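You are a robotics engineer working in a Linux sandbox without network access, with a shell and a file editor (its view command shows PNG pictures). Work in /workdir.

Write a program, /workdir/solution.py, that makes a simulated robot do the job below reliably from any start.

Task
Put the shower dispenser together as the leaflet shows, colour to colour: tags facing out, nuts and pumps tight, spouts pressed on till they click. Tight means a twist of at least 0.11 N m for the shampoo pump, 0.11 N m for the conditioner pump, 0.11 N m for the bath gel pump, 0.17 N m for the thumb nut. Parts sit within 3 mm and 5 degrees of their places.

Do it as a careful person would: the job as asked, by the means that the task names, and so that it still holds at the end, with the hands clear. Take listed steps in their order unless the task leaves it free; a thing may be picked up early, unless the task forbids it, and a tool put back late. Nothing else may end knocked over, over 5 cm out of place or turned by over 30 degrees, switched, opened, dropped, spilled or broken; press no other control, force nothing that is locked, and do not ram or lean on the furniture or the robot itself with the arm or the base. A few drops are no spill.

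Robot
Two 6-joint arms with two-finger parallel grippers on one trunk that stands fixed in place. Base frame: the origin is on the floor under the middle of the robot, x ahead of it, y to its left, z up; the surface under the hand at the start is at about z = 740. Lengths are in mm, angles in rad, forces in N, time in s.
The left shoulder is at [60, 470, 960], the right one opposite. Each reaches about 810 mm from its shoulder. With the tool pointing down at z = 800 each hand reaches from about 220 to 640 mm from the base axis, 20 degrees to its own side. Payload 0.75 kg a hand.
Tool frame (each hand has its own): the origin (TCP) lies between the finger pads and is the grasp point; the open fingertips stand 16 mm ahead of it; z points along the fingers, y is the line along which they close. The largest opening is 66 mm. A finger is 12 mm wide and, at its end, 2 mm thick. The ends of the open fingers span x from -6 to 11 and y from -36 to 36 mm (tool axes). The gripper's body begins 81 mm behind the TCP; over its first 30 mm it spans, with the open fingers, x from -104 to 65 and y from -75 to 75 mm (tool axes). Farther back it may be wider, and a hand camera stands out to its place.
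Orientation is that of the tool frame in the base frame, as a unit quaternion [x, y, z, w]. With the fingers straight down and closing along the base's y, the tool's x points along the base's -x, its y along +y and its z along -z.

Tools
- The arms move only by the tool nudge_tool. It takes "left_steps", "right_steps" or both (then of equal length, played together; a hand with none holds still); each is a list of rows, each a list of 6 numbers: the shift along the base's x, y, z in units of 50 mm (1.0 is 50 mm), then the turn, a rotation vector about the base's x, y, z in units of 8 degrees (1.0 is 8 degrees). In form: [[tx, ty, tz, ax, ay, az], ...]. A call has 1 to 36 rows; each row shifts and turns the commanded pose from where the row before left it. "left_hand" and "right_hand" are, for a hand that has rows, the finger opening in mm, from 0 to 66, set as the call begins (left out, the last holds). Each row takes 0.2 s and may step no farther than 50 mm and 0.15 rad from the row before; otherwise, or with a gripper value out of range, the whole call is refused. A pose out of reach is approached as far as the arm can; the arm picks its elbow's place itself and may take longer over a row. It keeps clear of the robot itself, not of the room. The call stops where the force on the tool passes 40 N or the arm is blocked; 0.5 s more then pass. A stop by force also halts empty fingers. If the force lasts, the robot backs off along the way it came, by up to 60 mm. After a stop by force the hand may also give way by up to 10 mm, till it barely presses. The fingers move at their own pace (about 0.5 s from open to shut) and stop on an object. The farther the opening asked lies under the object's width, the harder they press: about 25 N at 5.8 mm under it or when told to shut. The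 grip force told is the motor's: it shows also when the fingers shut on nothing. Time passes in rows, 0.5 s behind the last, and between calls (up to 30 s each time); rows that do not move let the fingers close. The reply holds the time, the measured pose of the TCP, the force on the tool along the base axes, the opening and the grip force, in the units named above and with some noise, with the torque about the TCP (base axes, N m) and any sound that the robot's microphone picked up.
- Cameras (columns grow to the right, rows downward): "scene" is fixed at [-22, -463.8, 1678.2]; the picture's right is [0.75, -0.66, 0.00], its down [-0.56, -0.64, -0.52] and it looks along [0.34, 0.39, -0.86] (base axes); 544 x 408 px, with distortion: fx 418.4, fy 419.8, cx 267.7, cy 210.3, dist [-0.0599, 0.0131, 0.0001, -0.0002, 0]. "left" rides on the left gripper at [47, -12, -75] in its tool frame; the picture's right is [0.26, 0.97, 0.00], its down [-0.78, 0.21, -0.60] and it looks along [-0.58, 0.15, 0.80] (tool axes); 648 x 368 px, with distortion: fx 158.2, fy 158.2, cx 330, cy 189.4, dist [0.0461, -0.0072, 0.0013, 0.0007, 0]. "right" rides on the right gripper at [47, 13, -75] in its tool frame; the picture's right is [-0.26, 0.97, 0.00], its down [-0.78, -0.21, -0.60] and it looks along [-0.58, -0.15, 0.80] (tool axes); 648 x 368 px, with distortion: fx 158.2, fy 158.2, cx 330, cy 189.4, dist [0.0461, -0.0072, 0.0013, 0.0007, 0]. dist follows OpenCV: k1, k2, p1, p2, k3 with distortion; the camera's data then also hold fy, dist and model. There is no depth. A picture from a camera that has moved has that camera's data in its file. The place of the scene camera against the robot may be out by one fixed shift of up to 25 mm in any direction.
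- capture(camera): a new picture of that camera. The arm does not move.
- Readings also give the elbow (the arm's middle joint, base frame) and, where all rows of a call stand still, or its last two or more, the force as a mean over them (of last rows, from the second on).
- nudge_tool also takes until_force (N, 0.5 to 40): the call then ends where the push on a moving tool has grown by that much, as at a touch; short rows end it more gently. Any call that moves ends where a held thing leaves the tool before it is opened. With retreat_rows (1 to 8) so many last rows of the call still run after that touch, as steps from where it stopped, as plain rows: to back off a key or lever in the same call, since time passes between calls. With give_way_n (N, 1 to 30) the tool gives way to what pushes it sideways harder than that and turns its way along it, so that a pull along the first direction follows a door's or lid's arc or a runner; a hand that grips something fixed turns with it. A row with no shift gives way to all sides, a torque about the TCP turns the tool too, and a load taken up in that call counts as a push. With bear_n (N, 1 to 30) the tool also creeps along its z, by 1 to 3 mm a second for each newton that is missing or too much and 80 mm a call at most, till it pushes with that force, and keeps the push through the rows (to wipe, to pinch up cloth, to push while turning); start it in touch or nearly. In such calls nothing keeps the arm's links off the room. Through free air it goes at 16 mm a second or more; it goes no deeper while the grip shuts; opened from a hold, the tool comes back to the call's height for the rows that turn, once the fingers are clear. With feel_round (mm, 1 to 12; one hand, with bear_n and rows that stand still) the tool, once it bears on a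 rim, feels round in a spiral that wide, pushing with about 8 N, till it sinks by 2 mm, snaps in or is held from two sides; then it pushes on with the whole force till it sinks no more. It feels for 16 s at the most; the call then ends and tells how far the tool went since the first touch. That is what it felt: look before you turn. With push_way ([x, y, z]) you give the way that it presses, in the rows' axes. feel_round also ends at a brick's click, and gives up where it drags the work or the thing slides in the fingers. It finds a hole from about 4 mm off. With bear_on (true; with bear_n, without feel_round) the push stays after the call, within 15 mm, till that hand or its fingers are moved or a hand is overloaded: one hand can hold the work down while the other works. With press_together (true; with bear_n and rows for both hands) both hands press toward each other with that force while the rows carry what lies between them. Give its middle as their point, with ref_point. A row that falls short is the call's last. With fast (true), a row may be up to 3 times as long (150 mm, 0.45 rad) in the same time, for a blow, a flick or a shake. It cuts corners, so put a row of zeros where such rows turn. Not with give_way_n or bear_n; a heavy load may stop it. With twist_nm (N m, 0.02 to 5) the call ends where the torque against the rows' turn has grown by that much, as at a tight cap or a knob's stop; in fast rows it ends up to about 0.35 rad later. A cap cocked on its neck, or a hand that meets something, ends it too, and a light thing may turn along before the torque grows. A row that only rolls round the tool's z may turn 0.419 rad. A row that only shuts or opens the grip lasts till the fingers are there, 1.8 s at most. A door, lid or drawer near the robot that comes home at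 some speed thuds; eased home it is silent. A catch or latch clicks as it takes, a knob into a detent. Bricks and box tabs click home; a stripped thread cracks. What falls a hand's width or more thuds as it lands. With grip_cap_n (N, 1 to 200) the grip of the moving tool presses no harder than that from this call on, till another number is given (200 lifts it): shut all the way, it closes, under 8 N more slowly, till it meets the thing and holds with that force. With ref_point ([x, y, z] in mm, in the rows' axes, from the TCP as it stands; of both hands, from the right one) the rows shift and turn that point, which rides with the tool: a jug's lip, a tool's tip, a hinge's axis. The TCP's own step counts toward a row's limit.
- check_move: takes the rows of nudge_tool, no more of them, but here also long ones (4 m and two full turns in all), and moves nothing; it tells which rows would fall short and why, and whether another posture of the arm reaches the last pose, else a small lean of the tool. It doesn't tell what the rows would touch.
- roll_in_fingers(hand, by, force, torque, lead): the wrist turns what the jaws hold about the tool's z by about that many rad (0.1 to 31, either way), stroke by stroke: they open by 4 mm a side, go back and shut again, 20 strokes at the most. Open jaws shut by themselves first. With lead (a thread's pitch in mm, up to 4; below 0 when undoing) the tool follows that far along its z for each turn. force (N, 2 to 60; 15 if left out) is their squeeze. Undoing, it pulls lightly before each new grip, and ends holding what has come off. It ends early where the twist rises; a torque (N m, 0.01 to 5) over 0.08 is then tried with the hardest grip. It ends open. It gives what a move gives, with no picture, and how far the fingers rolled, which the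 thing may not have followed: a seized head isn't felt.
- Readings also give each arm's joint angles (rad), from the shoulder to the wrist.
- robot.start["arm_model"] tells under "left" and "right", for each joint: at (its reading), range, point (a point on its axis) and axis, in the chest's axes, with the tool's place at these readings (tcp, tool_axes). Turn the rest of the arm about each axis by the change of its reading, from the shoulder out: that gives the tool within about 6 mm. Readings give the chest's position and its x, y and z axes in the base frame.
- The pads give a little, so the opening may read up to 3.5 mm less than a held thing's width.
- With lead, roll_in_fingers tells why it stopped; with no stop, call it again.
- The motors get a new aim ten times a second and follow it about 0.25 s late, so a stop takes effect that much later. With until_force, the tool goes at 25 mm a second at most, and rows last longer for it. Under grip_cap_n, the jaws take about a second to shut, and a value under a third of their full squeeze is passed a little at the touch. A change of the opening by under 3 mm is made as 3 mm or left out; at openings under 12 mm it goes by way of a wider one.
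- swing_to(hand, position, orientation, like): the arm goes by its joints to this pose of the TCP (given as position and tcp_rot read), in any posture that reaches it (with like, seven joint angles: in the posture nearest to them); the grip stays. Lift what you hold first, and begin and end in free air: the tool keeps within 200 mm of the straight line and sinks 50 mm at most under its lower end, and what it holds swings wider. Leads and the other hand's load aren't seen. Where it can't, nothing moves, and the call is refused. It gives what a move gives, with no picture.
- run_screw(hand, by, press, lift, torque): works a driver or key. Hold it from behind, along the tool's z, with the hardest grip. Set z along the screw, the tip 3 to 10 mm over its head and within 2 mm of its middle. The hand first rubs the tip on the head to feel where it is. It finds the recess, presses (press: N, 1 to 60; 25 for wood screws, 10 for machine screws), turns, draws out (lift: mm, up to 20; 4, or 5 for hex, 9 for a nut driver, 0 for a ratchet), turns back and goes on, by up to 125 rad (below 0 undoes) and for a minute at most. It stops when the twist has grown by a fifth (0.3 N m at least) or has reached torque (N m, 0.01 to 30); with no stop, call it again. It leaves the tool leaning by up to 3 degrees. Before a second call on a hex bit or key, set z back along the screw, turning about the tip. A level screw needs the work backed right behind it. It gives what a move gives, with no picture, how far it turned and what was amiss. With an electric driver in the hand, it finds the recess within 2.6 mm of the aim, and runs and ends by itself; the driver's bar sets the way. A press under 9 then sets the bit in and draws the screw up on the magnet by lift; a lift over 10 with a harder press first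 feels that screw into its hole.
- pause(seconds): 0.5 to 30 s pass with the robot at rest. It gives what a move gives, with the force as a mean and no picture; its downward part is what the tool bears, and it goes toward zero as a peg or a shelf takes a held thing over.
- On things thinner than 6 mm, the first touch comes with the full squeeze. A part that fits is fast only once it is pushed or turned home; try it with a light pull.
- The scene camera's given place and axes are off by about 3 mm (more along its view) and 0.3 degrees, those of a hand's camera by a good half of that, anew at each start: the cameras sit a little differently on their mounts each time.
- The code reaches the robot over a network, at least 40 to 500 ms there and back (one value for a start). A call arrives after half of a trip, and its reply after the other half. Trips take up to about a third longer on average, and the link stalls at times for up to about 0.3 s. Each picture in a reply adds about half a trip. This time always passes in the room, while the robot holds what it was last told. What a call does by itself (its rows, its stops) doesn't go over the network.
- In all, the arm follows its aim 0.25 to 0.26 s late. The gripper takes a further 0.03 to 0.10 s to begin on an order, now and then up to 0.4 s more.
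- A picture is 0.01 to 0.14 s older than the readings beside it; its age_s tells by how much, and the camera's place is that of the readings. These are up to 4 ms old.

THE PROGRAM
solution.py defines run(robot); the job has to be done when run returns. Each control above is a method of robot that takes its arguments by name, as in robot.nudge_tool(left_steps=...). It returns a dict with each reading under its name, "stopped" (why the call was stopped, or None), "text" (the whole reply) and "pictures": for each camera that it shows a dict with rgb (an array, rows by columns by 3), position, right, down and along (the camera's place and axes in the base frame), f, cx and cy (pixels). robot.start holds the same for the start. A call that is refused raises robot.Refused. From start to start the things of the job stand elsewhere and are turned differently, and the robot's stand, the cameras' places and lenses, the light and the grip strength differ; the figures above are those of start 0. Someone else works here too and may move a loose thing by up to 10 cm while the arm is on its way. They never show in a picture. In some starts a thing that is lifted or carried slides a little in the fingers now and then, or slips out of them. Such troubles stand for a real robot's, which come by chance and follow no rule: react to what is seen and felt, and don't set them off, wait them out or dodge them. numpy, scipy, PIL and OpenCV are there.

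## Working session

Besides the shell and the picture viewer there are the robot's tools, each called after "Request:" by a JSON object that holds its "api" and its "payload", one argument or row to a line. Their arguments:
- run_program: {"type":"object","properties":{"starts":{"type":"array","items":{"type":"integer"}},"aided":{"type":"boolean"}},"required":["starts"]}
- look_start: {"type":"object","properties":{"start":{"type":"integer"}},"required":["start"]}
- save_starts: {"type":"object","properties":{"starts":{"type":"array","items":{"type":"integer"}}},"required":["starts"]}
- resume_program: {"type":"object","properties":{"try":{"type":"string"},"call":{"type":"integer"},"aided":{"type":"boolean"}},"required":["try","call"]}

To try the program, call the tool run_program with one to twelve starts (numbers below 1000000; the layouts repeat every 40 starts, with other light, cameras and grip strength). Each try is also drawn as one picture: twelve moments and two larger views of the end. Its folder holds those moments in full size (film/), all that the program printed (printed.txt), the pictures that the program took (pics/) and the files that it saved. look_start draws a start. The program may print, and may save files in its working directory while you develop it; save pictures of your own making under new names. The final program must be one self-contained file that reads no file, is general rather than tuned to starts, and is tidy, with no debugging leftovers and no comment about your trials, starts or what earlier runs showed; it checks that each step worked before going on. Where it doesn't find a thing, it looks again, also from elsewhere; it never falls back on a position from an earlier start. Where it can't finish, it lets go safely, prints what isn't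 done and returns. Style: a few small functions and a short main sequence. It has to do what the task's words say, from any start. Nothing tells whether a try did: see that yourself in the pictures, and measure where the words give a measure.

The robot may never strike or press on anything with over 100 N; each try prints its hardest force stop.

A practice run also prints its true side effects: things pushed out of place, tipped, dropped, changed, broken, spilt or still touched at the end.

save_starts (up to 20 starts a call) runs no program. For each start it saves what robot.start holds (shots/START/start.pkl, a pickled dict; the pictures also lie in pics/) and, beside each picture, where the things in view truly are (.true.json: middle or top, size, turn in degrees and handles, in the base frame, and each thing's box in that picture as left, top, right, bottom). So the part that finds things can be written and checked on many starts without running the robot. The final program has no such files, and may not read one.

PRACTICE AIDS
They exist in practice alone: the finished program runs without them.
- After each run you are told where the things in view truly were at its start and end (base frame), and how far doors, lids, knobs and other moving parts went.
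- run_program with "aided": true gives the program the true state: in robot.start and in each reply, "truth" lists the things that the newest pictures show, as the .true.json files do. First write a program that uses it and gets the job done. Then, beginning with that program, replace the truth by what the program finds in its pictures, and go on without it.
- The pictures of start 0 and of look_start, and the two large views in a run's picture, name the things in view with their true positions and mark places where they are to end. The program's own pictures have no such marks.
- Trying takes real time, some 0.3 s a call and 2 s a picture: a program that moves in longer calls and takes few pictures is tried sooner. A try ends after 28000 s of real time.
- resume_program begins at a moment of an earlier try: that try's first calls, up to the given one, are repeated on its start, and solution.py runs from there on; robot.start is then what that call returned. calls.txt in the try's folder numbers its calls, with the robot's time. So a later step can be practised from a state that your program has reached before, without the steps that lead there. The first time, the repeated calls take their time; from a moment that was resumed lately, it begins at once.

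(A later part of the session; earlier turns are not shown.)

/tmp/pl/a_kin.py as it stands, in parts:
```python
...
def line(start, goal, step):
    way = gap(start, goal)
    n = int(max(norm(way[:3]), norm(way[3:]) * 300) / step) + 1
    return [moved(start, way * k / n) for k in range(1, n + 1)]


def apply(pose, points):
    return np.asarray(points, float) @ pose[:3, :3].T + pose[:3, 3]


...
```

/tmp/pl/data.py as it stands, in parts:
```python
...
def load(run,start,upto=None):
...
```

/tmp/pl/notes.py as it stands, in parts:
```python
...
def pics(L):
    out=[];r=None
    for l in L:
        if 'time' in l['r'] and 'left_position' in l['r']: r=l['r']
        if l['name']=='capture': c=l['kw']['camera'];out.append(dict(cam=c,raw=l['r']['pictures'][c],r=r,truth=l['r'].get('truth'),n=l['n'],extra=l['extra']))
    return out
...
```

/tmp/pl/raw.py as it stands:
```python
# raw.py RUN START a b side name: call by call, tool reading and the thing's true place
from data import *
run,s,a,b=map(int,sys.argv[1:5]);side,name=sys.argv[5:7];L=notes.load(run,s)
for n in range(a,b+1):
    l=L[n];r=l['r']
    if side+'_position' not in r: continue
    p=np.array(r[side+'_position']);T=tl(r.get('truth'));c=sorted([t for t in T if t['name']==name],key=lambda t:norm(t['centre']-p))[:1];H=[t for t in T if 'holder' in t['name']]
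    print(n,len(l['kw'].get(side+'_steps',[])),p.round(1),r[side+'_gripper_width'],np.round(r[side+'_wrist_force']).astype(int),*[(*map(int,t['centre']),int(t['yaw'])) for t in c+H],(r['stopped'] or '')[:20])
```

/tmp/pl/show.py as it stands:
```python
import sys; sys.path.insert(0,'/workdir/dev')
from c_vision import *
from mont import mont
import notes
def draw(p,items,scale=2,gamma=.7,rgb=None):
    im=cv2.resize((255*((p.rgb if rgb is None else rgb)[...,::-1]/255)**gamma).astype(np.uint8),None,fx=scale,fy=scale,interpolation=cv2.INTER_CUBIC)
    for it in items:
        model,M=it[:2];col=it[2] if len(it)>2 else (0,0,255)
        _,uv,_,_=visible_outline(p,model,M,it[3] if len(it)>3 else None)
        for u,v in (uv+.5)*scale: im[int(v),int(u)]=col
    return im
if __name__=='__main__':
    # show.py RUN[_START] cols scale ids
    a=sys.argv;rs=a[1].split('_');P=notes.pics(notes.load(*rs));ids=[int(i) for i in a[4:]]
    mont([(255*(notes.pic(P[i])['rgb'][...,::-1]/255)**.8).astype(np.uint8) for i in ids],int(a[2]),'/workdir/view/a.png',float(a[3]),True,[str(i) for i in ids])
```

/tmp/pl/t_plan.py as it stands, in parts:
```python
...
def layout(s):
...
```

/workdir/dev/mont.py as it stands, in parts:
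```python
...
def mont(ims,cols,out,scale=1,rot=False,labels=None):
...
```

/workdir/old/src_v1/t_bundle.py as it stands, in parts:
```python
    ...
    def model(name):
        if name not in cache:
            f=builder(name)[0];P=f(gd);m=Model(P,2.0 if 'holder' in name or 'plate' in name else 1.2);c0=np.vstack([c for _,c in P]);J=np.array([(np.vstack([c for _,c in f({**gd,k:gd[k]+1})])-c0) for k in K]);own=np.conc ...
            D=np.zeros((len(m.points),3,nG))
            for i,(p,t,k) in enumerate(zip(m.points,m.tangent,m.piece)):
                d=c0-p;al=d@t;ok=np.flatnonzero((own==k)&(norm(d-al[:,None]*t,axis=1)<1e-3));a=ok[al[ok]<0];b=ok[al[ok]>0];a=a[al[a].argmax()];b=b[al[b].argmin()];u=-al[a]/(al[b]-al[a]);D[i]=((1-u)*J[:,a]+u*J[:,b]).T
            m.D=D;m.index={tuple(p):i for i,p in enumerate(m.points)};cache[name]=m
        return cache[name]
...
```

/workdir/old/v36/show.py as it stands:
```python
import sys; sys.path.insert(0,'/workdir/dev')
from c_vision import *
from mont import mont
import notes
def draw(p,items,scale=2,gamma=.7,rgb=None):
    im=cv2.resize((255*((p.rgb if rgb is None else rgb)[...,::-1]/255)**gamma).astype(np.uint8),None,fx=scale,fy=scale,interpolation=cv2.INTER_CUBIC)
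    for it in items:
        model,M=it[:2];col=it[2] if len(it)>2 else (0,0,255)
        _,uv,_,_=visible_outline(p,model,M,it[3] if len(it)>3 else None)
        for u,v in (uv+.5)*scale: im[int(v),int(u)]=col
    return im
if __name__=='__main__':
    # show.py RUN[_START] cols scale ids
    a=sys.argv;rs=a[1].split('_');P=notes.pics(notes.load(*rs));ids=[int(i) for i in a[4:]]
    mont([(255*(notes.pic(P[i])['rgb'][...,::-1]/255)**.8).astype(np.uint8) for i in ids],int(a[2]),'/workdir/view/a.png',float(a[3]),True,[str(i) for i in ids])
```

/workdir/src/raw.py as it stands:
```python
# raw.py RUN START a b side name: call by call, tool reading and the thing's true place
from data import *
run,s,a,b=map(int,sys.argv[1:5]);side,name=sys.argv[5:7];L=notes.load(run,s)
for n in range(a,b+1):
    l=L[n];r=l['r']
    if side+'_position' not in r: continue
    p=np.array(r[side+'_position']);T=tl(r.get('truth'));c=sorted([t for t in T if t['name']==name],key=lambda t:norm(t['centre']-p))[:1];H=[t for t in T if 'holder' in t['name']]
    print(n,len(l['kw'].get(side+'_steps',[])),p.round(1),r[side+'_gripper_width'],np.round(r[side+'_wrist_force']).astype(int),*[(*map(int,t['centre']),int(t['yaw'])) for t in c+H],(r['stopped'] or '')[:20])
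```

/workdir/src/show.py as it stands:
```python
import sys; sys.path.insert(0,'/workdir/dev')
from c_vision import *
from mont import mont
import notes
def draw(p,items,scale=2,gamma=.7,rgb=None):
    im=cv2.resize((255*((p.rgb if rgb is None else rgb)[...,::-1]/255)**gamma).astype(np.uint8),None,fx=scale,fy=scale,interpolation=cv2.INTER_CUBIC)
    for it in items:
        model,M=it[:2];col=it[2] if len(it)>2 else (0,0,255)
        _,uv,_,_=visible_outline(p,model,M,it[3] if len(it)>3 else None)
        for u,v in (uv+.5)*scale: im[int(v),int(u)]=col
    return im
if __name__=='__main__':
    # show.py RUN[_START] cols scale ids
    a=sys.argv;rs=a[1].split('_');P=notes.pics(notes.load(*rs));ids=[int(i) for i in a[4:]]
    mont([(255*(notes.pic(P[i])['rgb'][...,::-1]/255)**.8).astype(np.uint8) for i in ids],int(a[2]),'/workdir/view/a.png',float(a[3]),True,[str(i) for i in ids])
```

```bash
cd /workdir/src; export OMP_NUM_THREADS=1 OPENBLAS_NUM_THREADS=1; grep -n "=====" ../runs/039_start42/notes.txt | tail -2; python3 tr.py 39 42 575 646 | cut -c1-130 | head -48
```

```text
338:[565 t1158 p77] ===== shampoo spout real 1203
359:[602 t1244 p80] ===== conditioner spout real 1290
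[575 p78] grasp 24 22.20 32.80 [0.0 -1.2 0.6 0.2 0. 0.0] <327 -39 -158 y109 t3>
[577 p79] in hand shampoo spout 0.41 32 [-0.5 -0.0 -0.0 0. 0.0 0. ] <327 -37 -110 y109 t3>
[580 p80] in hand shampoo spout 0.42 33 [-0.9 0.1 -0.0 0.0 0.0 0.0] <5 1 49 y8 t2>
[580 p80] hover TRUE [2.9 0.9 -0.2] yaw 8 tilt 2 
[587 p80] sink [-0.1 -1.0 9.6 -0.0 0.1 -0.2] <3 0 10 y8 t2>
[588 p80] raked 0.70 [2.1 -0.4 9.7 -0.4 0.2 -0.4] <3 3 10 y8 t2>
[589 p80] sink [-0.4 -1.6 9.7 0.0 -0.0 -0.3] <4 0 10 y8 t3>
[590 p80] raked 1 [2.6 -1.6 1.5 -1.1 0.7 -0.9] <4 3 2 y7 t2>
[591 p80] sink [-1.2 -0.7 1.3 0.1 0.1 -0.2] <5 2 1 y8 t2>
[593 p80] side play 6.39 <6 4 2 y8 t2>
[595 p80] raked 1.30 [3.2 1.3 1.1 -0.2 0.5 -0.5] <0 4 1 y8 t2>
[596 p80] sink [0.3 -1.9 1.2 -0.1 0.1 -0.3] <4 1 1 y8 t2>
[598 p80] side play 4.73 <6 3 2 y8 t2>
[600 p80] press 12 [-0.3 -0.4 2.0 -0.2 -0.4 0.0] [7.2, 15.2, 16.9] snap <6 -0 1 y7 t3>
[602 p80] placed TRUE [2. 0.9 0. ] yaw 9 tilt 0 <2 1 0 y9 t0>
[602 p80] ===== conditioner spout real 1290 <315 87 -158 y59 t0>
[602 p80] chose conditioner spout right 4.25 24 [387.6 2.6 898. ] 16.00 
[604 p81] locate conditioner spout 0.93 101 [0.6 -2.1 -0.3 -0.0 -0.0 -0.0] TRUE [-0.6 -0.3 -0.3] yaw 0 tilt 0 
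[608 p81] grasp 24 22.60 33.20 [-1.7 -0.0 0.3 -0.5 -0.7 -0.2] <313 88 -158 y60 t1>
[610 p82] in hand conditioner spout 0.74 71 [-0.9 0.0 0.0 0.0 0.0 0.1] <317 86 -114 y60 t0>
[612 p83] in hand conditioner spout 0.58 56 [-0.0 -0.1 0.0 -0.0 0.0 -0.3] <2 1 48 y0 t1>
[612 p83] hover TRUE [-0.3 1.2 0.6] yaw 0 tilt 1 
[619 p83] sink [3. -0.8 9.3 0.0 -1.0 -0.5] <-0 4 10 y0 t2>
[620 p83] raked 0.70 [3.6 -0.2 1.9 -0.4 -0.1 -0.5] <-0 4 3 y0 t3>
[621 p83] sink [0.1 -0.5 1.2 0.2 -0.6 -0.4] <1 4 3 y0 t3>
[623 p83] side play 5.78 <-0 5 2 y0 t3>
[625 p83] raked 1 [4.2 1.3 1.5 -0.1 -0.4 -0.8] <-2 4 3 y0 t3>
[626 p83] sink [0.6 0.3 1.1 0.3 -0.7 -0.4] <-1 1 2 y0 t3>
[628 p83] side play 6.72 <1 5 2 y0 t3>
[630 p83] raked 1.30 [4.1 1.8 1.3 -0.1 -0.7 -0.7] <-2 4 3 y0 t2>
[631 p83] sink [1.5 -0.8 1.0 0.5 -0.7 -0.4] <0 2 2 y0 t3>
[633 p83] side play 7.23 <1 4 2 y0 t2>
[635 p83] raked 0.70 [3.7 -0.3 1.3 0.3 -0.8 -0.7] <-0 5 2 y0 t2>
[637 p83] sink [1.3 0.1 0.6 0.2 -1.0 -0.5] <-1 2 2 y0 t2>
[639 p83] side play 6.71 <2 4 2 y0 t2>
[641 p83] raked 1.70 [4.4 2.1 1.1 -0.4 -0.7 -0.5] <-2 4 2 y0 t2>
[642 p83] sink [1.9 -0.9 1.0 0.3 -0.9 -0.2] <-0 3 2 y1 t2>
[644 p83] side play 7.42 <2 4 2 y0 t2>
[645 p83] TROUBLE the conditioner spout does not go in <0 1 2 y0 t1>
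[646 p83] chose conditioner spout right 0.97 23.90 [387.2 2.6 898. ] 16.11 <-2 1 2 y-1 t1>
```

```bash
cd /workdir/src; export OMP_NUM_THREADS=1 OPENBLAS_NUM_THREADS=1; cat > ins.py <<'F'
# ins.py RUN: heights after sinking, rakes and side plays, part by part
import sys,glob,re
for d in sorted(glob.glob(f'/workdir/runs/{int(sys.argv[1]):03d}_start*')):
    o=d.split('start')[-1]+':'
    for l in open(d+'/notes.txt'):
        if '=====' in l: o+=' |'+l.split(' real')[0].split()[-1][:2]
        elif '] sink' in l: o+=f" {float(l.split('sink [')[1].split()[2]):.0f}"
        elif 'side play' in l: o+=f"({float(l.split()[-1]):.0f})"
        elif 'TROUBLE' in l: o+=' X'
    print(o.split(' X')[0]+''.join(' X'+x for x in o.split(' X')[1:2]))
F
python3 ins.py 39
```

```text
12: |ta -1(2) |ta 15 1(2) |ta 18 4(1) |re 19 1(3) |re 18 1(3) |re 18 5(3) |pl 25 26 26 1(2) |nu 4(28) -6(27) 4(27) -5(2) X
16: |ta -0(2) |ta 0(2) |ta 1(1) |re 8 1(2) |re 0(3) |re 13 0(3) |pl 19 1(2) |nu 4(11) -1(0) |nu 0(1) |pu 75 8 0(2) |pu 80 7 -0(2) |pu 81 10 11 10 10 10 10 X 73 32 32 31 7 7
42: |ta -0(3) |ta 1(1) |ta 2(2) |re 1(4) |re 19 0(2) |re 18 -0(3) |pl 0(2) |nu 7 2(1) |nu 1(1) |pu 78 9 9 1(3) |pu 77 10 2(3) |pu 78 8 8 0(3) |sp 10 10 1(6) 1(5) |sp 9 1(6) 1(7) 1(7) 1(7) 1(7) X 1(6) 1(6) 1(5) 1(6) 1(6) 0(5)
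43: |ta -0(2) |ta 0(2) |ta 1(1) |re -0(4) |re 1(3) |re 0(3) |pl 25 1(2) |nu 4(9) -0(0) |nu 1(0) |pu 77 9 1(1) |pu 80 9 2(1) |pu 80 10 10 3(1) |sp 10 10 10 10 10 10 X 10 10 2(6) 2(8) 1(8) 2(7)
46: |ta -1(2) |ta 0(2) |ta 13 2(3) |re 16 16 16 16 16 16 X 17 17 16 16 16 17
48: |ta 1(2) |ta 1(2) |ta 1(2) |re 13 1(2) |re 0(2) |re 0(3) |pl 25 18 1(2) |nu 1(1) |nu 1(0) |pu 80 11 11 11 4(3) |pu 81 6(7) 6(10) 6(8) -1(2) |pu 79 11 11 10 5(5) |sp 3(8) 3(9) 3(8) 3(8) 3(7) 3(5) |sp 11 2(7) 2(7) X 11 2(7) 2(8)
84: |ta -0(2) |ta 0(2) |ta 1(2) |re 1(4) |re 1(2) |re 0(3) |pl 1(1) |nu 1(0) |nu 1(0) |pu 75 10 3(2) |pu X
90: |ta 1(2) |ta 1(2) |ta 2(2) |re 19 -0(3) |re 0(2) |re 0(3) |pl 0(3) |nu -2(-0) |nu X 3(0) |pu 76 13 5(2) |pu 81 8 8 0(3) |pu 81 10 9 2(2) |sp 2(6) 2(3) |sp 1(7) 2(5) 1(7) 0(5) 0(8) 1(8)
```

```bash
cd /workdir/src; export OMP_NUM_THREADS=1 OPENBLAS_NUM_THREADS=1; python3 tr.py 39 42 565 575 | cut -c1-150; python3 tr.py 39 48 590 665 | grep -v -E "raked|sink|side|stroke" | cut -c1-150;  python3 tr.py 39 90 600 642 | grep -v -E "raked|sink|side|stroke" | cut -c1-150; python3 show.py 39_42 2 1 78 79 80 83
```

```text
[565 p77] ===== shampoo spout real 1203 <326 -40 -158 y102 t0>
[565 p77] chose shampoo spout right 3.89 24 [402.4 76. 898. ] 32.00 
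[568 p78] locate shampoo spout 0.96 94 [2.0 -1.8 -0.5 0. 0.0 -1.7] TRUE [-1.5 -0.1 -0.4] yaw 1 tilt 0 
[575 p78] grasp 24 22.20 32.80 [0.0 -1.2 0.6 0.2 0. 0.0] <327 -39 -158 y109 t3>
[603 p78] screwed 2.01 TRUE [-1. -1. 0.] yaw -172 tilt 0 
[604 p78] ===== shampoo spout real 1256 <503 92 -158 y11 t0>
[604 p78] chose shampoo spout right 5.07 24 [375.4 97.6 898. ] 32.00 
[607 p79] locate shampoo spout 0.86 83 [2.8 1.2 -0.8 0.0 0. 0.2] TRUE [0.8 -2.3 0.7] yaw 0 tilt 0 
[612 p79] grasp 24 23.00 33.40 [-1.1 0.1 0.8 0.2 -0.4 -0.1] <503 91 -158 y14 t1>
[614 p80] in hand shampoo spout 0.50 39 [-0.3 -0. -0. -0.0 0.0 0.0] <502 92 -111 y14 t2>
[617 p81] in hand shampoo spout 0.42 33 [-0.0 0.1 -0. -0. -0.0 -0. ] <1 -2 49 y3 t2>
[617 p81] hover TRUE [-0.2 -0.3 -1.4] yaw 4 tilt 2 
[654 p81] press 12 [-2.6 -1.3 1.0 -0.0 -0.4 -0.2] [12.0, 24.3, 16.9]  <5 -5 0 y4 t8>
[655 p81] press 20 [-4.6 -2.7 0.3 -0.4 0.0 -0.3] [7.6, 17.6, 18.3]  <5 -5 0 y6 t10>
[656 p81] press 28 [-7.1 -4.8 -1.5 -1.2 0.8 -0.2] [7.1, 17.9, 21.7]  <6 -5 0 y11 t12>
[657 p81] press 34 [-11.9 -12.0 -14.6 -4.2 2.0 -0.6] [-0.7, 5.3, 36.1] snap <10 2 0 y38 t1>
[659 p81] placed TRUE [7.9 3.1 0. ] yaw 40 tilt 0 <8 3 0 y40 t0>
[659 p81] ===== conditioner spout real 1401 <394 -187 -158 y119 t0>
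[659 p81] chose conditioner spout right 3.15 24 [382.9 22.6 898. ] 24.00 
[662 p82] locate conditioner spout 0.91 88 [0.6 1.3 -0.7 0.0 0.0 -0.5] TRUE [-1.5 -1. -1.7] yaw 0 tilt 0 
[601 p78] screwed 1.99 TRUE [0.2 0.9 0. ] yaw 168 tilt 0 
[602 p78] ===== shampoo spout real 1130 <235 108 -158 y107 t0>
[602 p78] chose shampoo spout right 4.23 24 [382.4 88.7 898. ] 24.00 
[605 p79] locate shampoo spout 0.91 90 [-0.4 -0. -0.4 -0.0 -0.0 0.9] TRUE [0.8 -0.3 0.3] yaw 0 tilt 0 
[610 p79] grasp 24 22.70 33.10 [0.3 -0.0 -0.7 0.1 -0.3 0.2] <236 108 -158 y107 t0>
[612 p80] in hand shampoo spout 0.54 43 [-0.5 0.0 0. 0.0 -0.0 -0.4 ] <235 108 -112 y107 t0>
[615 p81] in hand shampoo spout 0.37 29 [0.2 0.1 -0.0 0.0 0. -0.0] <3 -1 46 y0 t1>
[615 p81] hover TRUE [0.2 -0.5 -0.3] yaw 1 tilt 1 
[629 p81] press 12 [-1.5 -0.6 2.5 0.0 -0.0 -0.0] [7.7, 15.5, 18.6]  <3 -2 1 y1 t3>
[630 p81] press 20 [-1.8 -0.4 1.6 0.0 -0.0 -0.0] [7.0, 13.6, 18.8] snap <3 -2 0 y1 t3>
[632 p81] placed TRUE [2.5 0.8 0. ] yaw 9 tilt 0 <3 1 0 y9 t0>
[632 p81] ===== conditioner spout real 1190 <91 -135 -158 y108 t0>
[632 p81] chose conditioner spout right 2.67 24 [385.6 14.2 898. ] 8.00 
[634 p82] locate conditioner spout 0.55 60 [0.3 0.6 -0.3 0.0 -0.0 0.5] TRUE [-0.9 0.4 -0.2] yaw -0 tilt 0 
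[638 p82] grasp 24 22.30 33.10 [0.3 -1.3 0.4 -0.1 -0.2 0.1] <90 -134 -158 y110 t0>
[640 p83] in hand conditioner spout 0.56 58 [0.2 -0.1 -0.0 0.0 -0.0 -0.8] <91 -134 -112 y110 t0>
[642 p84] in hand conditioner spout 0.61 64 [0.1 -0.0 -0.0 0.0 -0.0 -0.1] <3 2 45 y0 t0>
[642 p84] hover TRUE [0.1 -0.2 -0.2] yaw 0 tilt 0 
```

View /workdir/view/a.png

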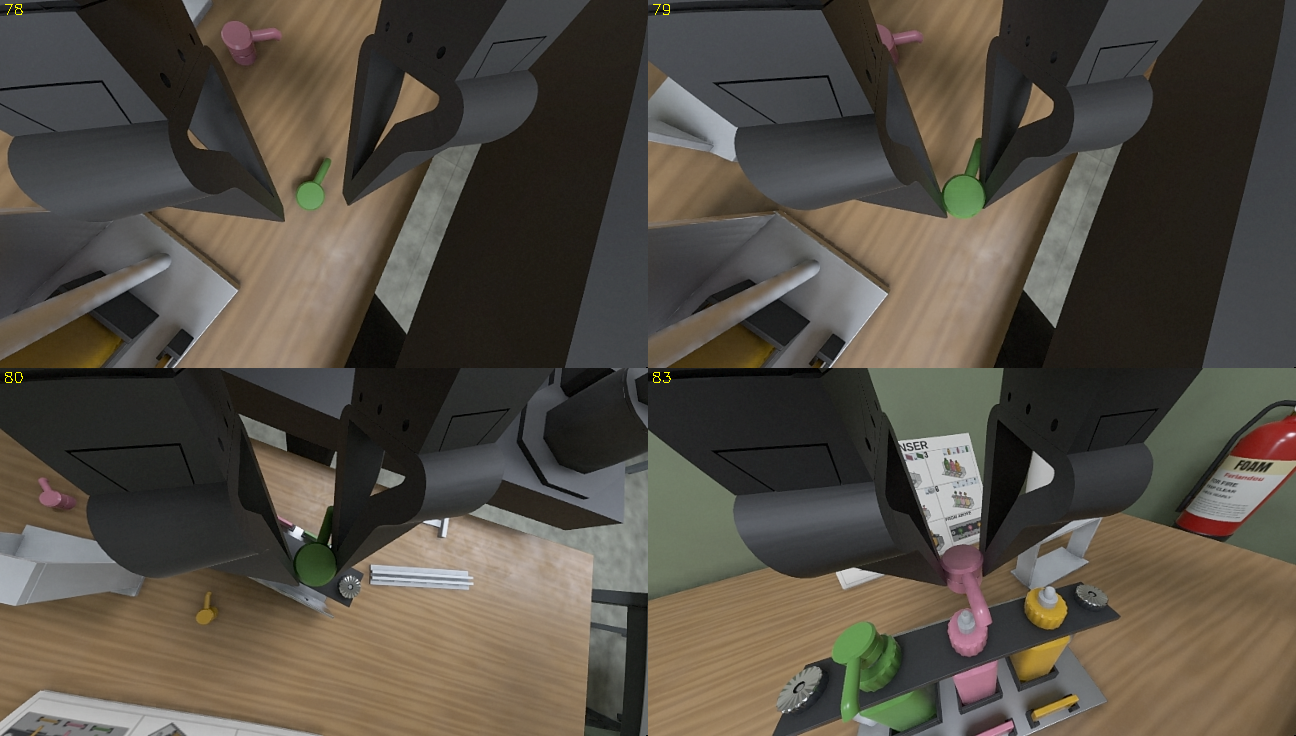

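```bash
cd /workdir/src; export OMP_NUM_THREADS=1 OPENBLAS_NUM_THREADS=1; for n in "shampoo spout" "shampoo refill"; do python3 raw.py 39 90 628 632 right "$n"; done; python3 raw.py 39 48 652 658 right "shampoo pump"; python3 tr.py 39 46 135 175 | grep -v -E "raked|stroke" | cut -c1-150 | head -12; python3 tr.py 39 12 50 150 -a| grep -E "=====|ink|locate|hover|chose|placed" | cut -c1-140
```

```text
628 2 [376.3  90.6 922.6] 22.7 [2 4 4] (369, 89, 910, -86) (382, 18, 809, -87) 
629 3 [374.8  90.  922.1] 22.7 [ 8 16 19] (368, 89, 909, -86) (382, 18, 809, -87) 
630 3 [374.5  90.1 921.3] 22.7 [ 7 14 19] (368, 89, 908, -86) (382, 18, 809, -87) 
631 3 [373.1  86.9 907.4] 34.7 [ 4  8 -1] (372, 90, 908, -78) (382, 18, 809, -87) 
632 5 [373.   86.3 953.9] 34.6 [ -5 -11  -2] (371, 90, 908, -78) (382, 18, 809, -87) 
628 2 [376.3  90.6 922.6] 22.7 [2 4 4] (383, 92, 818, 92) (382, 18, 809, -87) 
629 3 [374.8  90.  922.1] 22.7 [ 8 16 19] (382, 92, 818, 92) (382, 18, 809, -87) 
630 3 [374.5  90.1 921.3] 22.7 [ 7 14 19] (382, 92, 818, 93) (382, 18, 809, -87) 
631 3 [373.1  86.9 907.4] 34.7 [ 4  8 -1] (384, 93, 817, 95) (382, 18, 809, -87) 
632 5 [373.   86.3 953.9] 34.6 [ -5 -11  -2] (384, 93, 817, 95) (382, 18, 809, -87) 
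652 3 [364.2 103.4 926.6] 22.8 [ 4 19  0] (378, 97, 836, 90) (383, 23, 809, -83) 
653 2 [362.4 103.7 926.5] 22.8 [2 5 7] (377, 97, 836, 90) (383, 23, 809, -83) 
654 3 [359.5 102.4 924.5] 22.8 [12 24 17] (377, 97, 836, 90) (383, 23, 809, -83) 
655 3 [357.6 101.  923.7] 22.5 [ 8 18 18] (377, 97, 836, 90) (382, 23, 810, -83) 
656 3 [355.5  98.9 921.6] 22.5 [ 7 18 22] (376, 97, 836, 90) (382, 23, 810, -83) 
657 3 [351.2  91.9 908. ] 2.1 [-1  5 36] (379, 97, 835, 108) (383, 23, 809, -83) 
658 3 [354.5  87.5 909. ] 14.0 [2 4 1] (379, 97, 836, 108) (383, 23, 809, -83) 
[136 p39] grasp 5 3.50 33.20 [0.4 0.4 -1.5 -0.2 0.4 0.2] <-290 43 -3 y-15 t1>
[138 p40] in hand shampoo tag 0.67 52 [-0.1 -0.2 0.0 -0.0 -0.0 -0.1] <-291 41 38 y-15 t1>
[140 p41] in hand shampoo tag 0.71 57 [0.0 -0.2 0.0 -0.0 0.0 -0.2] <1 -2 44 y-1 t0>
[140 p41] hover TRUE [-0.4 -0. -0.6] yaw -1 tilt 0 
[147 p41] sink [1.2 0.8 13.2 0.0 0.3 0.1] <-1 0 12 y0 t1>
[151 p41] sink [0.6 -0.8 1.9 -0.0 0.0 -0.0] <1 0 1 y-1 t1>
[153 p41] side play 3.29 <1 0 0 y0 t0>
[156 p41] placed TRUE [0.9 0.2 0. ] yaw 0 tilt 0 
[157 p42] seat shampoo tag 0.57 47 [0.1 0.2 0.0 0.4 0.0 -0.1] TRUE [0.9 0.2 0. ] yaw 0 tilt 0 
[157 p42] ===== bath gel refill real 273 <-584 38 -8 y5 t0>
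[157 p42] chose bath gel refill left 7.67 24 [502.0 -112.2 748. ] 48.00 
[159 p43] locate bath gel refill 0.95 106 [0.8 0.8 0.2 -0.0 0.1 -1.1] TRUE [2. -0.9 2.3] yaw -91 tilt 0 
[53 p24] ===== bath gel tag real 127 <-93 355 -3 y-99 t0>
[55 p25] locate bath gel tag 1.00 63 [2.2 0.8 0.7 -0.2 0.2 2.7] TRUE [-0.1 -0. -1.4] yaw -0 tilt 0 
[55 p25] ink -117.02 0.26 0.17 0.06 
[55 p25] ink 117.02 0.24 0.07 0.07 
[55 p25] chose bath gel tag left 8.03 5 [390. -105. 744.] 24.00 
[57 p26] locate bath gel tag 0.93 63 [-0.5 -1.6 -0.0 0.1 0.8 -0.2] TRUE [0.5 1.6 -1.4] yaw -0 tilt 0 
[71 p28] locate bath gel tag 0.96 97 [1.0 -1.8 -1.6 2.6 -3.1 -0.7] TRUE [2. -0.1 1. ] yaw 0 tilt 0 
[71 p28] ink 96.11 0.00 0.00 -0.01 
[71 p28] ink -96.11 -0.00 0.01 0.09 
[71 p28] chose bath gel tag right 2.38 5 [521.9 -26.4 748. ] 24.00 
[73 p29] locate bath gel tag 0.94 109 [0.7 -1.0 0.5 -3.1 3.4 0.5] TRUE [0.3 0.3 0.4] yaw -0 tilt 0 
[83 p31] hover TRUE [0.5 0.1 0.1] yaw -1 tilt 0 
[94 p31] sink [-0.3 0.3 -0.7 -0.0 0.0 0.1] <-0 0 0 y0 t0>
[99 p31] placed TRUE [-0.5 -0.9 0. ] yaw 0 tilt 0 <-0 -1 0 y0 t0>
[100 p32] ===== conditioner tag real 218 <-32 278 -3 y-99 t0>
[103 p33] locate conditioner tag 1.00 63 [-2.0 0.2 0.2 0.1 -0.0 -1.1] TRUE [0.4 -0.4 -0.5] yaw -1 tilt 0 
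[103 p33] ink -114.51 0.28 0.17 0.15 
[103 p33] ink 114.51 0.25 0.10 0.15 
[103 p33] chose conditioner tag left 6.80 50 [447.2 -38.6 748. ] 24.00 
[105 p34] locate conditioner tag 1.00 73 [0.9 -1.8 -0.1 0.3 0.1 -1.6] TRUE [-0.3 1.7 -0.4] yaw 0 tilt 0 
[116 p36] hover TRUE [-0.6 0. -1. ] yaw 0 tilt 1 
[122 p36] sink [0.5 -0.8 14.9 -0.2 -0.1 0.0] <0 -2 14 y0 t1>
[126 p36] sink [0.5 0.6 0.8 0.0 0.2 0.0] <-1 -0 0 y0 t0>
[131 p36] placed TRUE [-1.1 0.9 0. ] yaw 0 tilt 1 <-1 1 0 y0 t1>
[132 p37] ===== shampoo tag real 274 <66 432 -3 y-99 t0>
[134 p38] locate shampoo tag 0.98 57 [-1.1 -1.1 -0.5 -0.2 -0.1 0.1] TRUE [1.5 0.4 -0.5] yaw 0 tilt 0 
[134 p38] ink -89.09 0.03 0.21 0.00 
[134 p38] ink 89.09 0.08 -0.01 0.02 
[134 p38] chose shampoo tag left 4.85 50 [373.8 -50.4 748. ] 8.00 
[136 p39] locate shampoo tag 1.00 67 [0.1 -0.2 -0.2 -0.0 -0.1 -0.0] TRUE [1.5 0.7 -0.3] yaw -180 tilt 0 
[144 p41] hover TRUE [0.1 -2.5 -4.5] yaw -180 tilt 1 
[148 p41] sink [-0.1 -0.0 17.9 0.0 -0.2 0.0] 
```

```bash
cd /workdir/src; export OMP_NUM_THREADS=1 OPENBLAS_NUM_THREADS=1; python3 tr.py 39 12 268 318 -a| grep -v -E "settle" | cut -c1-150; python3 tr.py 39 16 645 720 -a| grep -v -E "settle|raked|stroke" | cut -c1-150
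```

```text
[268 p57] raked 1.30 [1.8 -0.4 17.3 0.7 0.6 0.5] <0 -2 17 y-180 t3>
[272 p57] sink [-0.6 1.1 0.6 0.0 -0.1 0.1] <1 -1 -0 y-180 t0>
[274 p57] side play 1.81 <-1 -1 1 y-180 t0>
[277 p57] placed TRUE [-1.2 0.3 -0.5] yaw -180 tilt 0 <-1 0 -0 y-180 t0>
[278 p58] learn 0.82 207 before [-2.5 1.8 0.3 0.9 -0.1 -0.1] holder [441.1 6.7 8.7] 
[278 p58] seat lock plate 0.55 224 [-0.6 -0.7 0.1 -0.5 -0.0 -0.6] TRUE [-1.2 0.3 -0.5] yaw -180 tilt 0 
[278 p58] ===== thumb nut real 546 <-25 -435 -127 y-39 t0>
[278 p58] chose thumb nut right 5.97 24 [566.8 31.1 873.5 ] 40.00 
[281 p59] locate thumb nut 0.79 65 [0.5 2.1 0.1 0.0 0. 14.3] TRUE [-0.2 -1.1 -0.1] yaw -52 tilt 0 
[285 p59] grasp 24 23.80 32.80 [0.5 -0.3 -0.9 0.2 0.0 -0.1] <120 -461 -126 y-45 t0>
[287 p60] in hand thumb nut 0.68 52 [-0.7 -0.1 -0.1 0.0 -0.1 -0.1 ] <121 -461 -90 y-45 t0>
[289 p61] in hand thumb nut 0.29 22 [0.0 -0.0 -0.0 0. -0.0 0.0] <-3 -1 49 y-116 t0>
[289 p61] holder unseen 0.43 39 90 
[289 p61] hover TRUE [-1.3 -2. 0.7] yaw -36 tilt 0 
[292 p61] sink [1.3 0.0 4.0 0.1 0.0 -0.2] <-1 -2 11 y-117 t1>
[294 p61] side play 28.22 <8 -16 5 y-118 t1>
[296 p61] raked 0.70 [11.8 -12.4 -6.2 -1.4 0.2 -1.1] <8 -16 1 y-117 t2>
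[296 p61] sink [0. 0. -6.2 -1.4 0.2 -1.1] 
[298 p61] side play 27.07 <18 -25 13 y-118 t1>
[300 p61] raked 1 [2.2 -0.2 4.2 -0.8 0.6 -0.3] <-0 -3 12 y-117 t1>
[301 p61] sink [2.3 0.8 4.1 -0.1 -0.1 0.1] <0 -2 11 y-116 t0>
[303 p61] side play 27.17 <7 -16 4 y-117 t2>
[305 p61] raked 1.30 [1.6 0.4 -3.1 -0.8 0.5 0.1] <-1 -9 4 y-115 t0>
[306 p61] sink [1.1 -6.6 -5.1 -0.8 0.5 0.1] <-2 -12 2 y-115 t0>
[308 p61] side play 2.04 <-1 -14 1 y-115 t1>
[311 p61] placed TRUE [-1.8 -13.8 -6.5] yaw -35 tilt 0 <-2 -14 -0 y-115 t0>
[311 p61] screw left 36.00 1.31 
[314 p62] holder unseen 0.31 44 141 
[314 p62] TROUBLE the holder is not where it was 
[318 p63] learn 0.59 381 before [0.6 -0.8 1.5 0.4 0.5 -0.3 ] holder [439.1 7.9 9.3] 
[318 p63] screw left 36.00 1.31 
[645 p75] STOPPED stopped in row 3 (left hand): the torque grew by the amount asked; the commanded pose is now the measured one <-1 0 4 y-174 t1>
[646 p75] screwed 1.99 TRUE [0.2 0.1 0. ] yaw -174 tilt 0 <0 0 0 y-174 t0>
[647 p75] ===== bath gel pump real 1348 <101 -331 -86 y139 t79>
[647 p75] chose bath gel pump right 2.91 33 [560.5 -17.3 878. ] 40.00 
[650 p76] locate bath gel pump 0.90 212 [2.5 0.1 0.3 -0.6 -1.2 0.0] TRUE [-0.6 -1.4 -1.9] yaw 90 tilt 79 
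[656 p76] grasp 33 30.60 32.90 [1.5 0.5 -0.6 -0.2 0.7 -0.6] <100 -331 -85 y140 t80>
[658 p77] in hand bath gel pump 0.75 211 [-1.4 0.7 0.2 0.1 -1. -0.5] <101 -331 -32 y140 t80>
[660 p78] in hand bath gel pump 0.45 127 [-0.1 0.3 0.3 -0.2 -0.3 0.3] <-2 1 145 y-164 t1>
[660 p78] learn 0.57 157 before [-0.1 1.6 -2.0 0.5 0.4 0.2] holder [538.9 54.9 -77.0] 
[660 p78] hover TRUE [-0.3 4.2 -3. ] yaw 90 tilt 1 
[671 p78] sink [-1.3 1.5 80.6 -0.1 0.5 0.4] <-3 3 83 y-164 t2>
[678 p78] sink [-0.5 1.8 10.1 -0.0 -0.1 0.7] <-2 2 14 y-163 t7>
[680 p78] sink [-1.3 1.6 10.6 -0.0 -0.0 0.6] <-2 2 14 y-164 t7>
[682 p78] sink [-1.9 0.7 10.4 0.1 0.3 0.2] <-1 1 14 y-163 t7>
[685 p78] sink [-2.6 2.3 9.6 0.0 0.1 0.5] <-3 2 14 y-162 t8>
[687 p78] sink [-3.0 2.4 10.1 0.1 0.3 0.6] <-4 1 14 y-162 t7>
[690 p78] sink [-2.8 2.8 9.5 -0.0 0.1 0.4] <-4 2 14 y-163 t8>
[690 p78] TROUBLE the bath gel pump does not go in 
[691 p78] chose bath gel pump right 1.42 29.00 [560.6 -17.0 878. ] 39.00 <-3 1 133 y-164 t8>
[693 p79] in hand bath gel pump 0.29 80 [-0.5 -0.0 -0.0 0.4 0.8 -1.3] <1 4 135 y-164 t7>
[693 p79] learn 0.56 163 before [-0.0 -0.1 -1.1 0.2 0.2 0.1 ] holder [539.2 55.3 -77.0] 
[693 p79] hover TRUE [1.2 5. -2. ] yaw 91 tilt 7 
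[701 p79] sink [-1.0 -0.9 73.3 -0.6 0.9 -0.0] <0 5 78 y-164 t6>
[708 p79] sink [0.9 3.0 32.1 0.2 -0.4 0.2] <-3 5 38 y-165 t10>
[710 p79] sink [-1.2 0.5 31.6 -0.1 -0.0 0.1] <-3 8 38 y-165 t4>
[713 p79] sink [1.4 2.2 31.0 0.2 -0.5 0.4] <-3 7 38 y-165 t11>
[716 p79] sink [-2.4 -0.6 7.3 -0.2 0.1 -0.1] <-3 5 15 y-166 t7>
[718 p79] sink [-3.1 1.5 7.2 -0.0 0.6 0.3] <-4 4 15 y-165 t7>
[719 p79] STOPPED stopped in row 6 (right hand): the held thing left the tool; the commanded pose is now the measured one <-0 2 14 y176 t6>
[719 p79] TROUBLE the right arm was stopped: stopped in row 6 (right hand): the held thing left the tool; the commanded pose is now the measured one 
```

```bash
cd /workdir/src; export OMP_NUM_THREADS=1 OPENBLAS_NUM_THREADS=1; python3 raw.py 39 90 629 632 right "shampoo pump"; for n in "shampoo pump" "shampoo refill"; do python3 raw.py 39 90 590 602 right "$n" | cut -c1-120; done; python3 tr.py 39 90 580 602 | cut -c1-110; python3 - <<'F'
from gr import *
ims=[]
for s,ids in ((12,(25,33,38)),):
    P=notes.pics(notes.load(39,s))
    for i in ids: ims.append(notes.pic(P[i])['rgb'][110:270,230:430,::-1])
mont(ims,3,'/workdir/view/a.png',2.2,True,['25','33','38'])
F
```

```text
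629 3 [374.8  90.  922.1] 22.7 [ 8 16 19] (382, 92, 836, 83) (382, 18, 809, -87) 
630 3 [374.5  90.1 921.3] 22.7 [ 7 14 19] (382, 92, 836, 83) (382, 18, 809, -87) 
631 3 [373.1  86.9 907.4] 34.7 [ 4  8 -1] (384, 93, 835, 91) (382, 18, 809, -87) 
632 5 [373.   86.3 953.9] 34.6 [ -5 -11  -2] (384, 93, 835, 91) (382, 18, 809, -87) 
590 0 [ 266.1 -499.2 1087.9] 42.7 [0 0 1] (384, 93, 838, 125) (382, 18, 809, -87) 
591 0 [ 266.1 -499.2 1087.9] 42.7 [0 2 1] (384, 93, 839, 125) (382, 18, 809, -87) 
592 0 [ 266.1 -499.3 1087.9] 42.7 [1 0 1] (383, 93, 837, 170) (382, 18, 809, -87) 
593 0 [ 266.1 -499.2 1087.9] 42.7 [0 0 1] (384, 93, 836, 170) (382, 18, 809, -87) 
594 0 [ 266.  -499.3 1087.9] 42.7 [0 0 1] (384, 93, 836, 170) (382, 18, 809, -87) 
595 0 [ 266.  -499.2 1088. ] 42.7 [1 0 0] (384, 94, 837, 169) (382, 18, 809, -87) 
596 0 [ 266.  -499.3 1088. ] 42.7 [0 0 0] (385, 92, 837, 88) (382, 18, 809, -87) stopped in row 11 (l
597 0 [ 266.  -499.2 1088. ] 42.7 [0 0 0] (384, 93, 835, 88) (382, 18, 809, -87) 
598 0 [ 266.  -499.2 1088. ] 42.7 [0 0 0] (384, 93, 835, 88) (382, 18, 809, -87) 
599 0 [ 266.  -499.2 1088. ] 42.7 [0 1 1] (384, 93, 835, 88) (382, 18, 809, -87) 
600 0 [ 266.  -499.2 1088. ] 42.7 [0 1 0] (384, 93, 835, 81) (382, 18, 809, -87) stopped in row 5 (le
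601 0 [ 266.  -499.2 1088. ] 42.7 [0 0 1] (384, 93, 835, 81) (382, 18, 809, -87) 
602 0 [ 266.  -499.2 1088. ] 42.7 [1 0 0] (384, 93, 835, 81) (382, 18, 809, -87) 
590 0 [ 266.1 -499.2 1087.9] 42.7 [0 0 1] (384, 93, 817, 90) (382, 18, 809, -87) 
591 0 [ 266.1 -499.2 1087.9] 42.7 [0 2 1] (384, 93, 817, 91) (382, 18, 809, -87) 
592 0 [ 266.1 -499.3 1087.9] 42.7 [1 0 1] (384, 93, 818, 90) (382, 18, 809, -87) 
593 0 [ 266.1 -499.2 1087.9] 42.7 [0 0 1] (384, 93, 817, 90) (382, 18, 809, -87) 
594 0 [ 266.  -499.3 1087.9] 42.7 [0 0 1] (384, 93, 817, 90) (382, 18, 809, -87) 
595 0 [ 266.  -499.2 1088. ] 42.7 [1 0 0] (384, 93, 819, 91) (382, 18, 809, -87) 
596 0 [ 266.  -499.3 1088. ] 42.7 [0 0 0] (385, 93, 819, 93) (382, 18, 809, -87) stopped in row 11 (l
597 0 [ 266.  -499.2 1088. ] 42.7 [0 0 0] (384, 93, 817, 93) (382, 18, 809, -87) 
598 0 [ 266.  -499.2 1088. ] 42.7 [0 0 0] (384, 93, 817, 93) (382, 18, 809, -87) 
599 0 [ 266.  -499.2 1088. ] 42.7 [0 1 1] (384, 93, 817, 93) (382, 18, 809, -87) 
600 0 [ 266.  -499.2 1088. ] 42.7 [0 1 0] (384, 93, 817, 90) (382, 18, 809, -87) stopped in row 5 (le
601 0 [ 266.  -499.2 1088. ] 42.7 [0 0 1] (384, 93, 817, 90) (382, 18, 809, -87) 
602 0 [ 266.  -499.2 1088. ] 42.7 [1 0 0] (384, 93, 817, 90) (382, 18, 809, -87) 
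[587 p78] stroke 5.48 False 31.70 [-1.0 0.9 0.1 -0.2 0.2] [0.02, -0.05, 0.0]  <0 -0 4 y-148 t0>
[592 p78] stroke 5.49 False 32.00 [-0.5 0.6 -0.9 -0.3 0.4 ] [-0.16, -0.18, 0.0]  <0 -0 2 y-103 t0>
[596 p78] stroke 1.43 True 31.70 [-0.6 0.2 4.3 0.2 0.0] [0.07, 0.08, 0.0]  <1 2 2 y175 t1>
[600 p78] stroke 0.13 True 31.70 [-0.6 -1.4 0.1 -0.8 0.1] [0.04, 0.11, -0.0]  <0 1 0 y168 t0>
[601 p78] screwed 1.99 TRUE [0.2 0.9 0. ] yaw 168 tilt 0 
[602 p78] ===== shampoo spout real 1130 <235 108 -158 y107 t0>
[602 p78] chose shampoo spout right 4.23 24 [382.4 88.7 898. ] 24.00 
```

View /workdir/view/a.png

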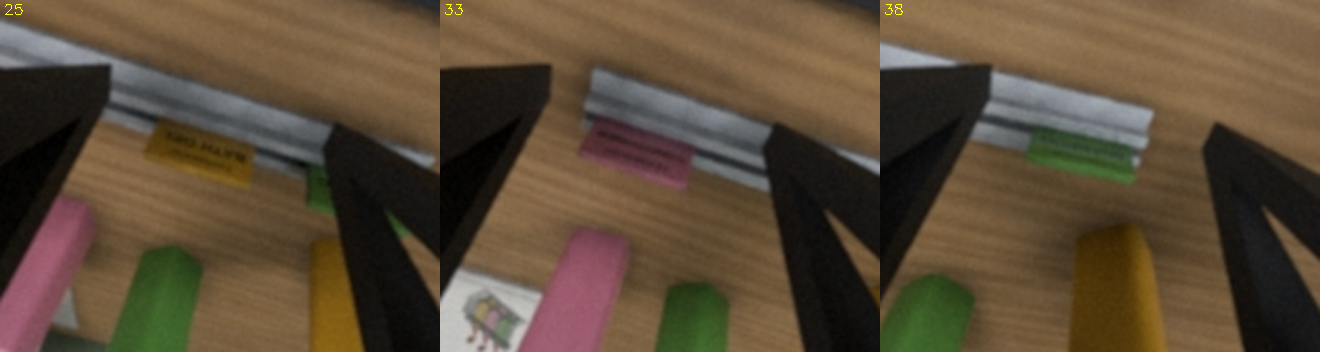

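```bash
cd /workdir/src; export OMP_NUM_THREADS=1 OPENBLAS_NUM_THREADS=1; cat > top.py <<'F'
from t_plan import *
from show import mont
def top(th,S=.52):
    im=np.full((int(650*S),int(1180*S),3),235,np.uint8)
    def px(p): return np.c_[(590-p[:,1])*S,(800-p[:,0])*S].astype(np.int32)
    for sh in SHOULDER.values(): cv2.circle(im,tuple(px(sh[None])[0].tolist()),int(590*S),(200,200,255),1)
    for t in th:
        if t.pose is None: continue
        col={'green':(0,160,0),'pink':(180,100,255),'yellow':(0,190,230),'slate':(60,60,60)}.get(t.model.material[0],(255,0,0) if isinstance(t,Nut) else (120,120,120))
        for *b,r in t.solids:
            P=np.vstack([box(*b)+[r*np.cos(a),r*np.sin(a),0] for a in np.arange(12)*np.pi/6]);cv2.polylines(im,[cv2.convexHull(px(apply(t.pose,P)))],True,col,1)
    cv2.line(im,(0,int(632*S)),(999,int(632*S)),(0,0,0),1);return im
if __name__=='__main__': mont([top(layout(int(s))[2],.42) for s in sys.argv[1:]],3,'/workdir/view/a.png',1,True,sys.argv[1:])
F
python3 top.py 9 25 31 38 4 1 22 30 34 14 29 11
```

```text
(no output)
```

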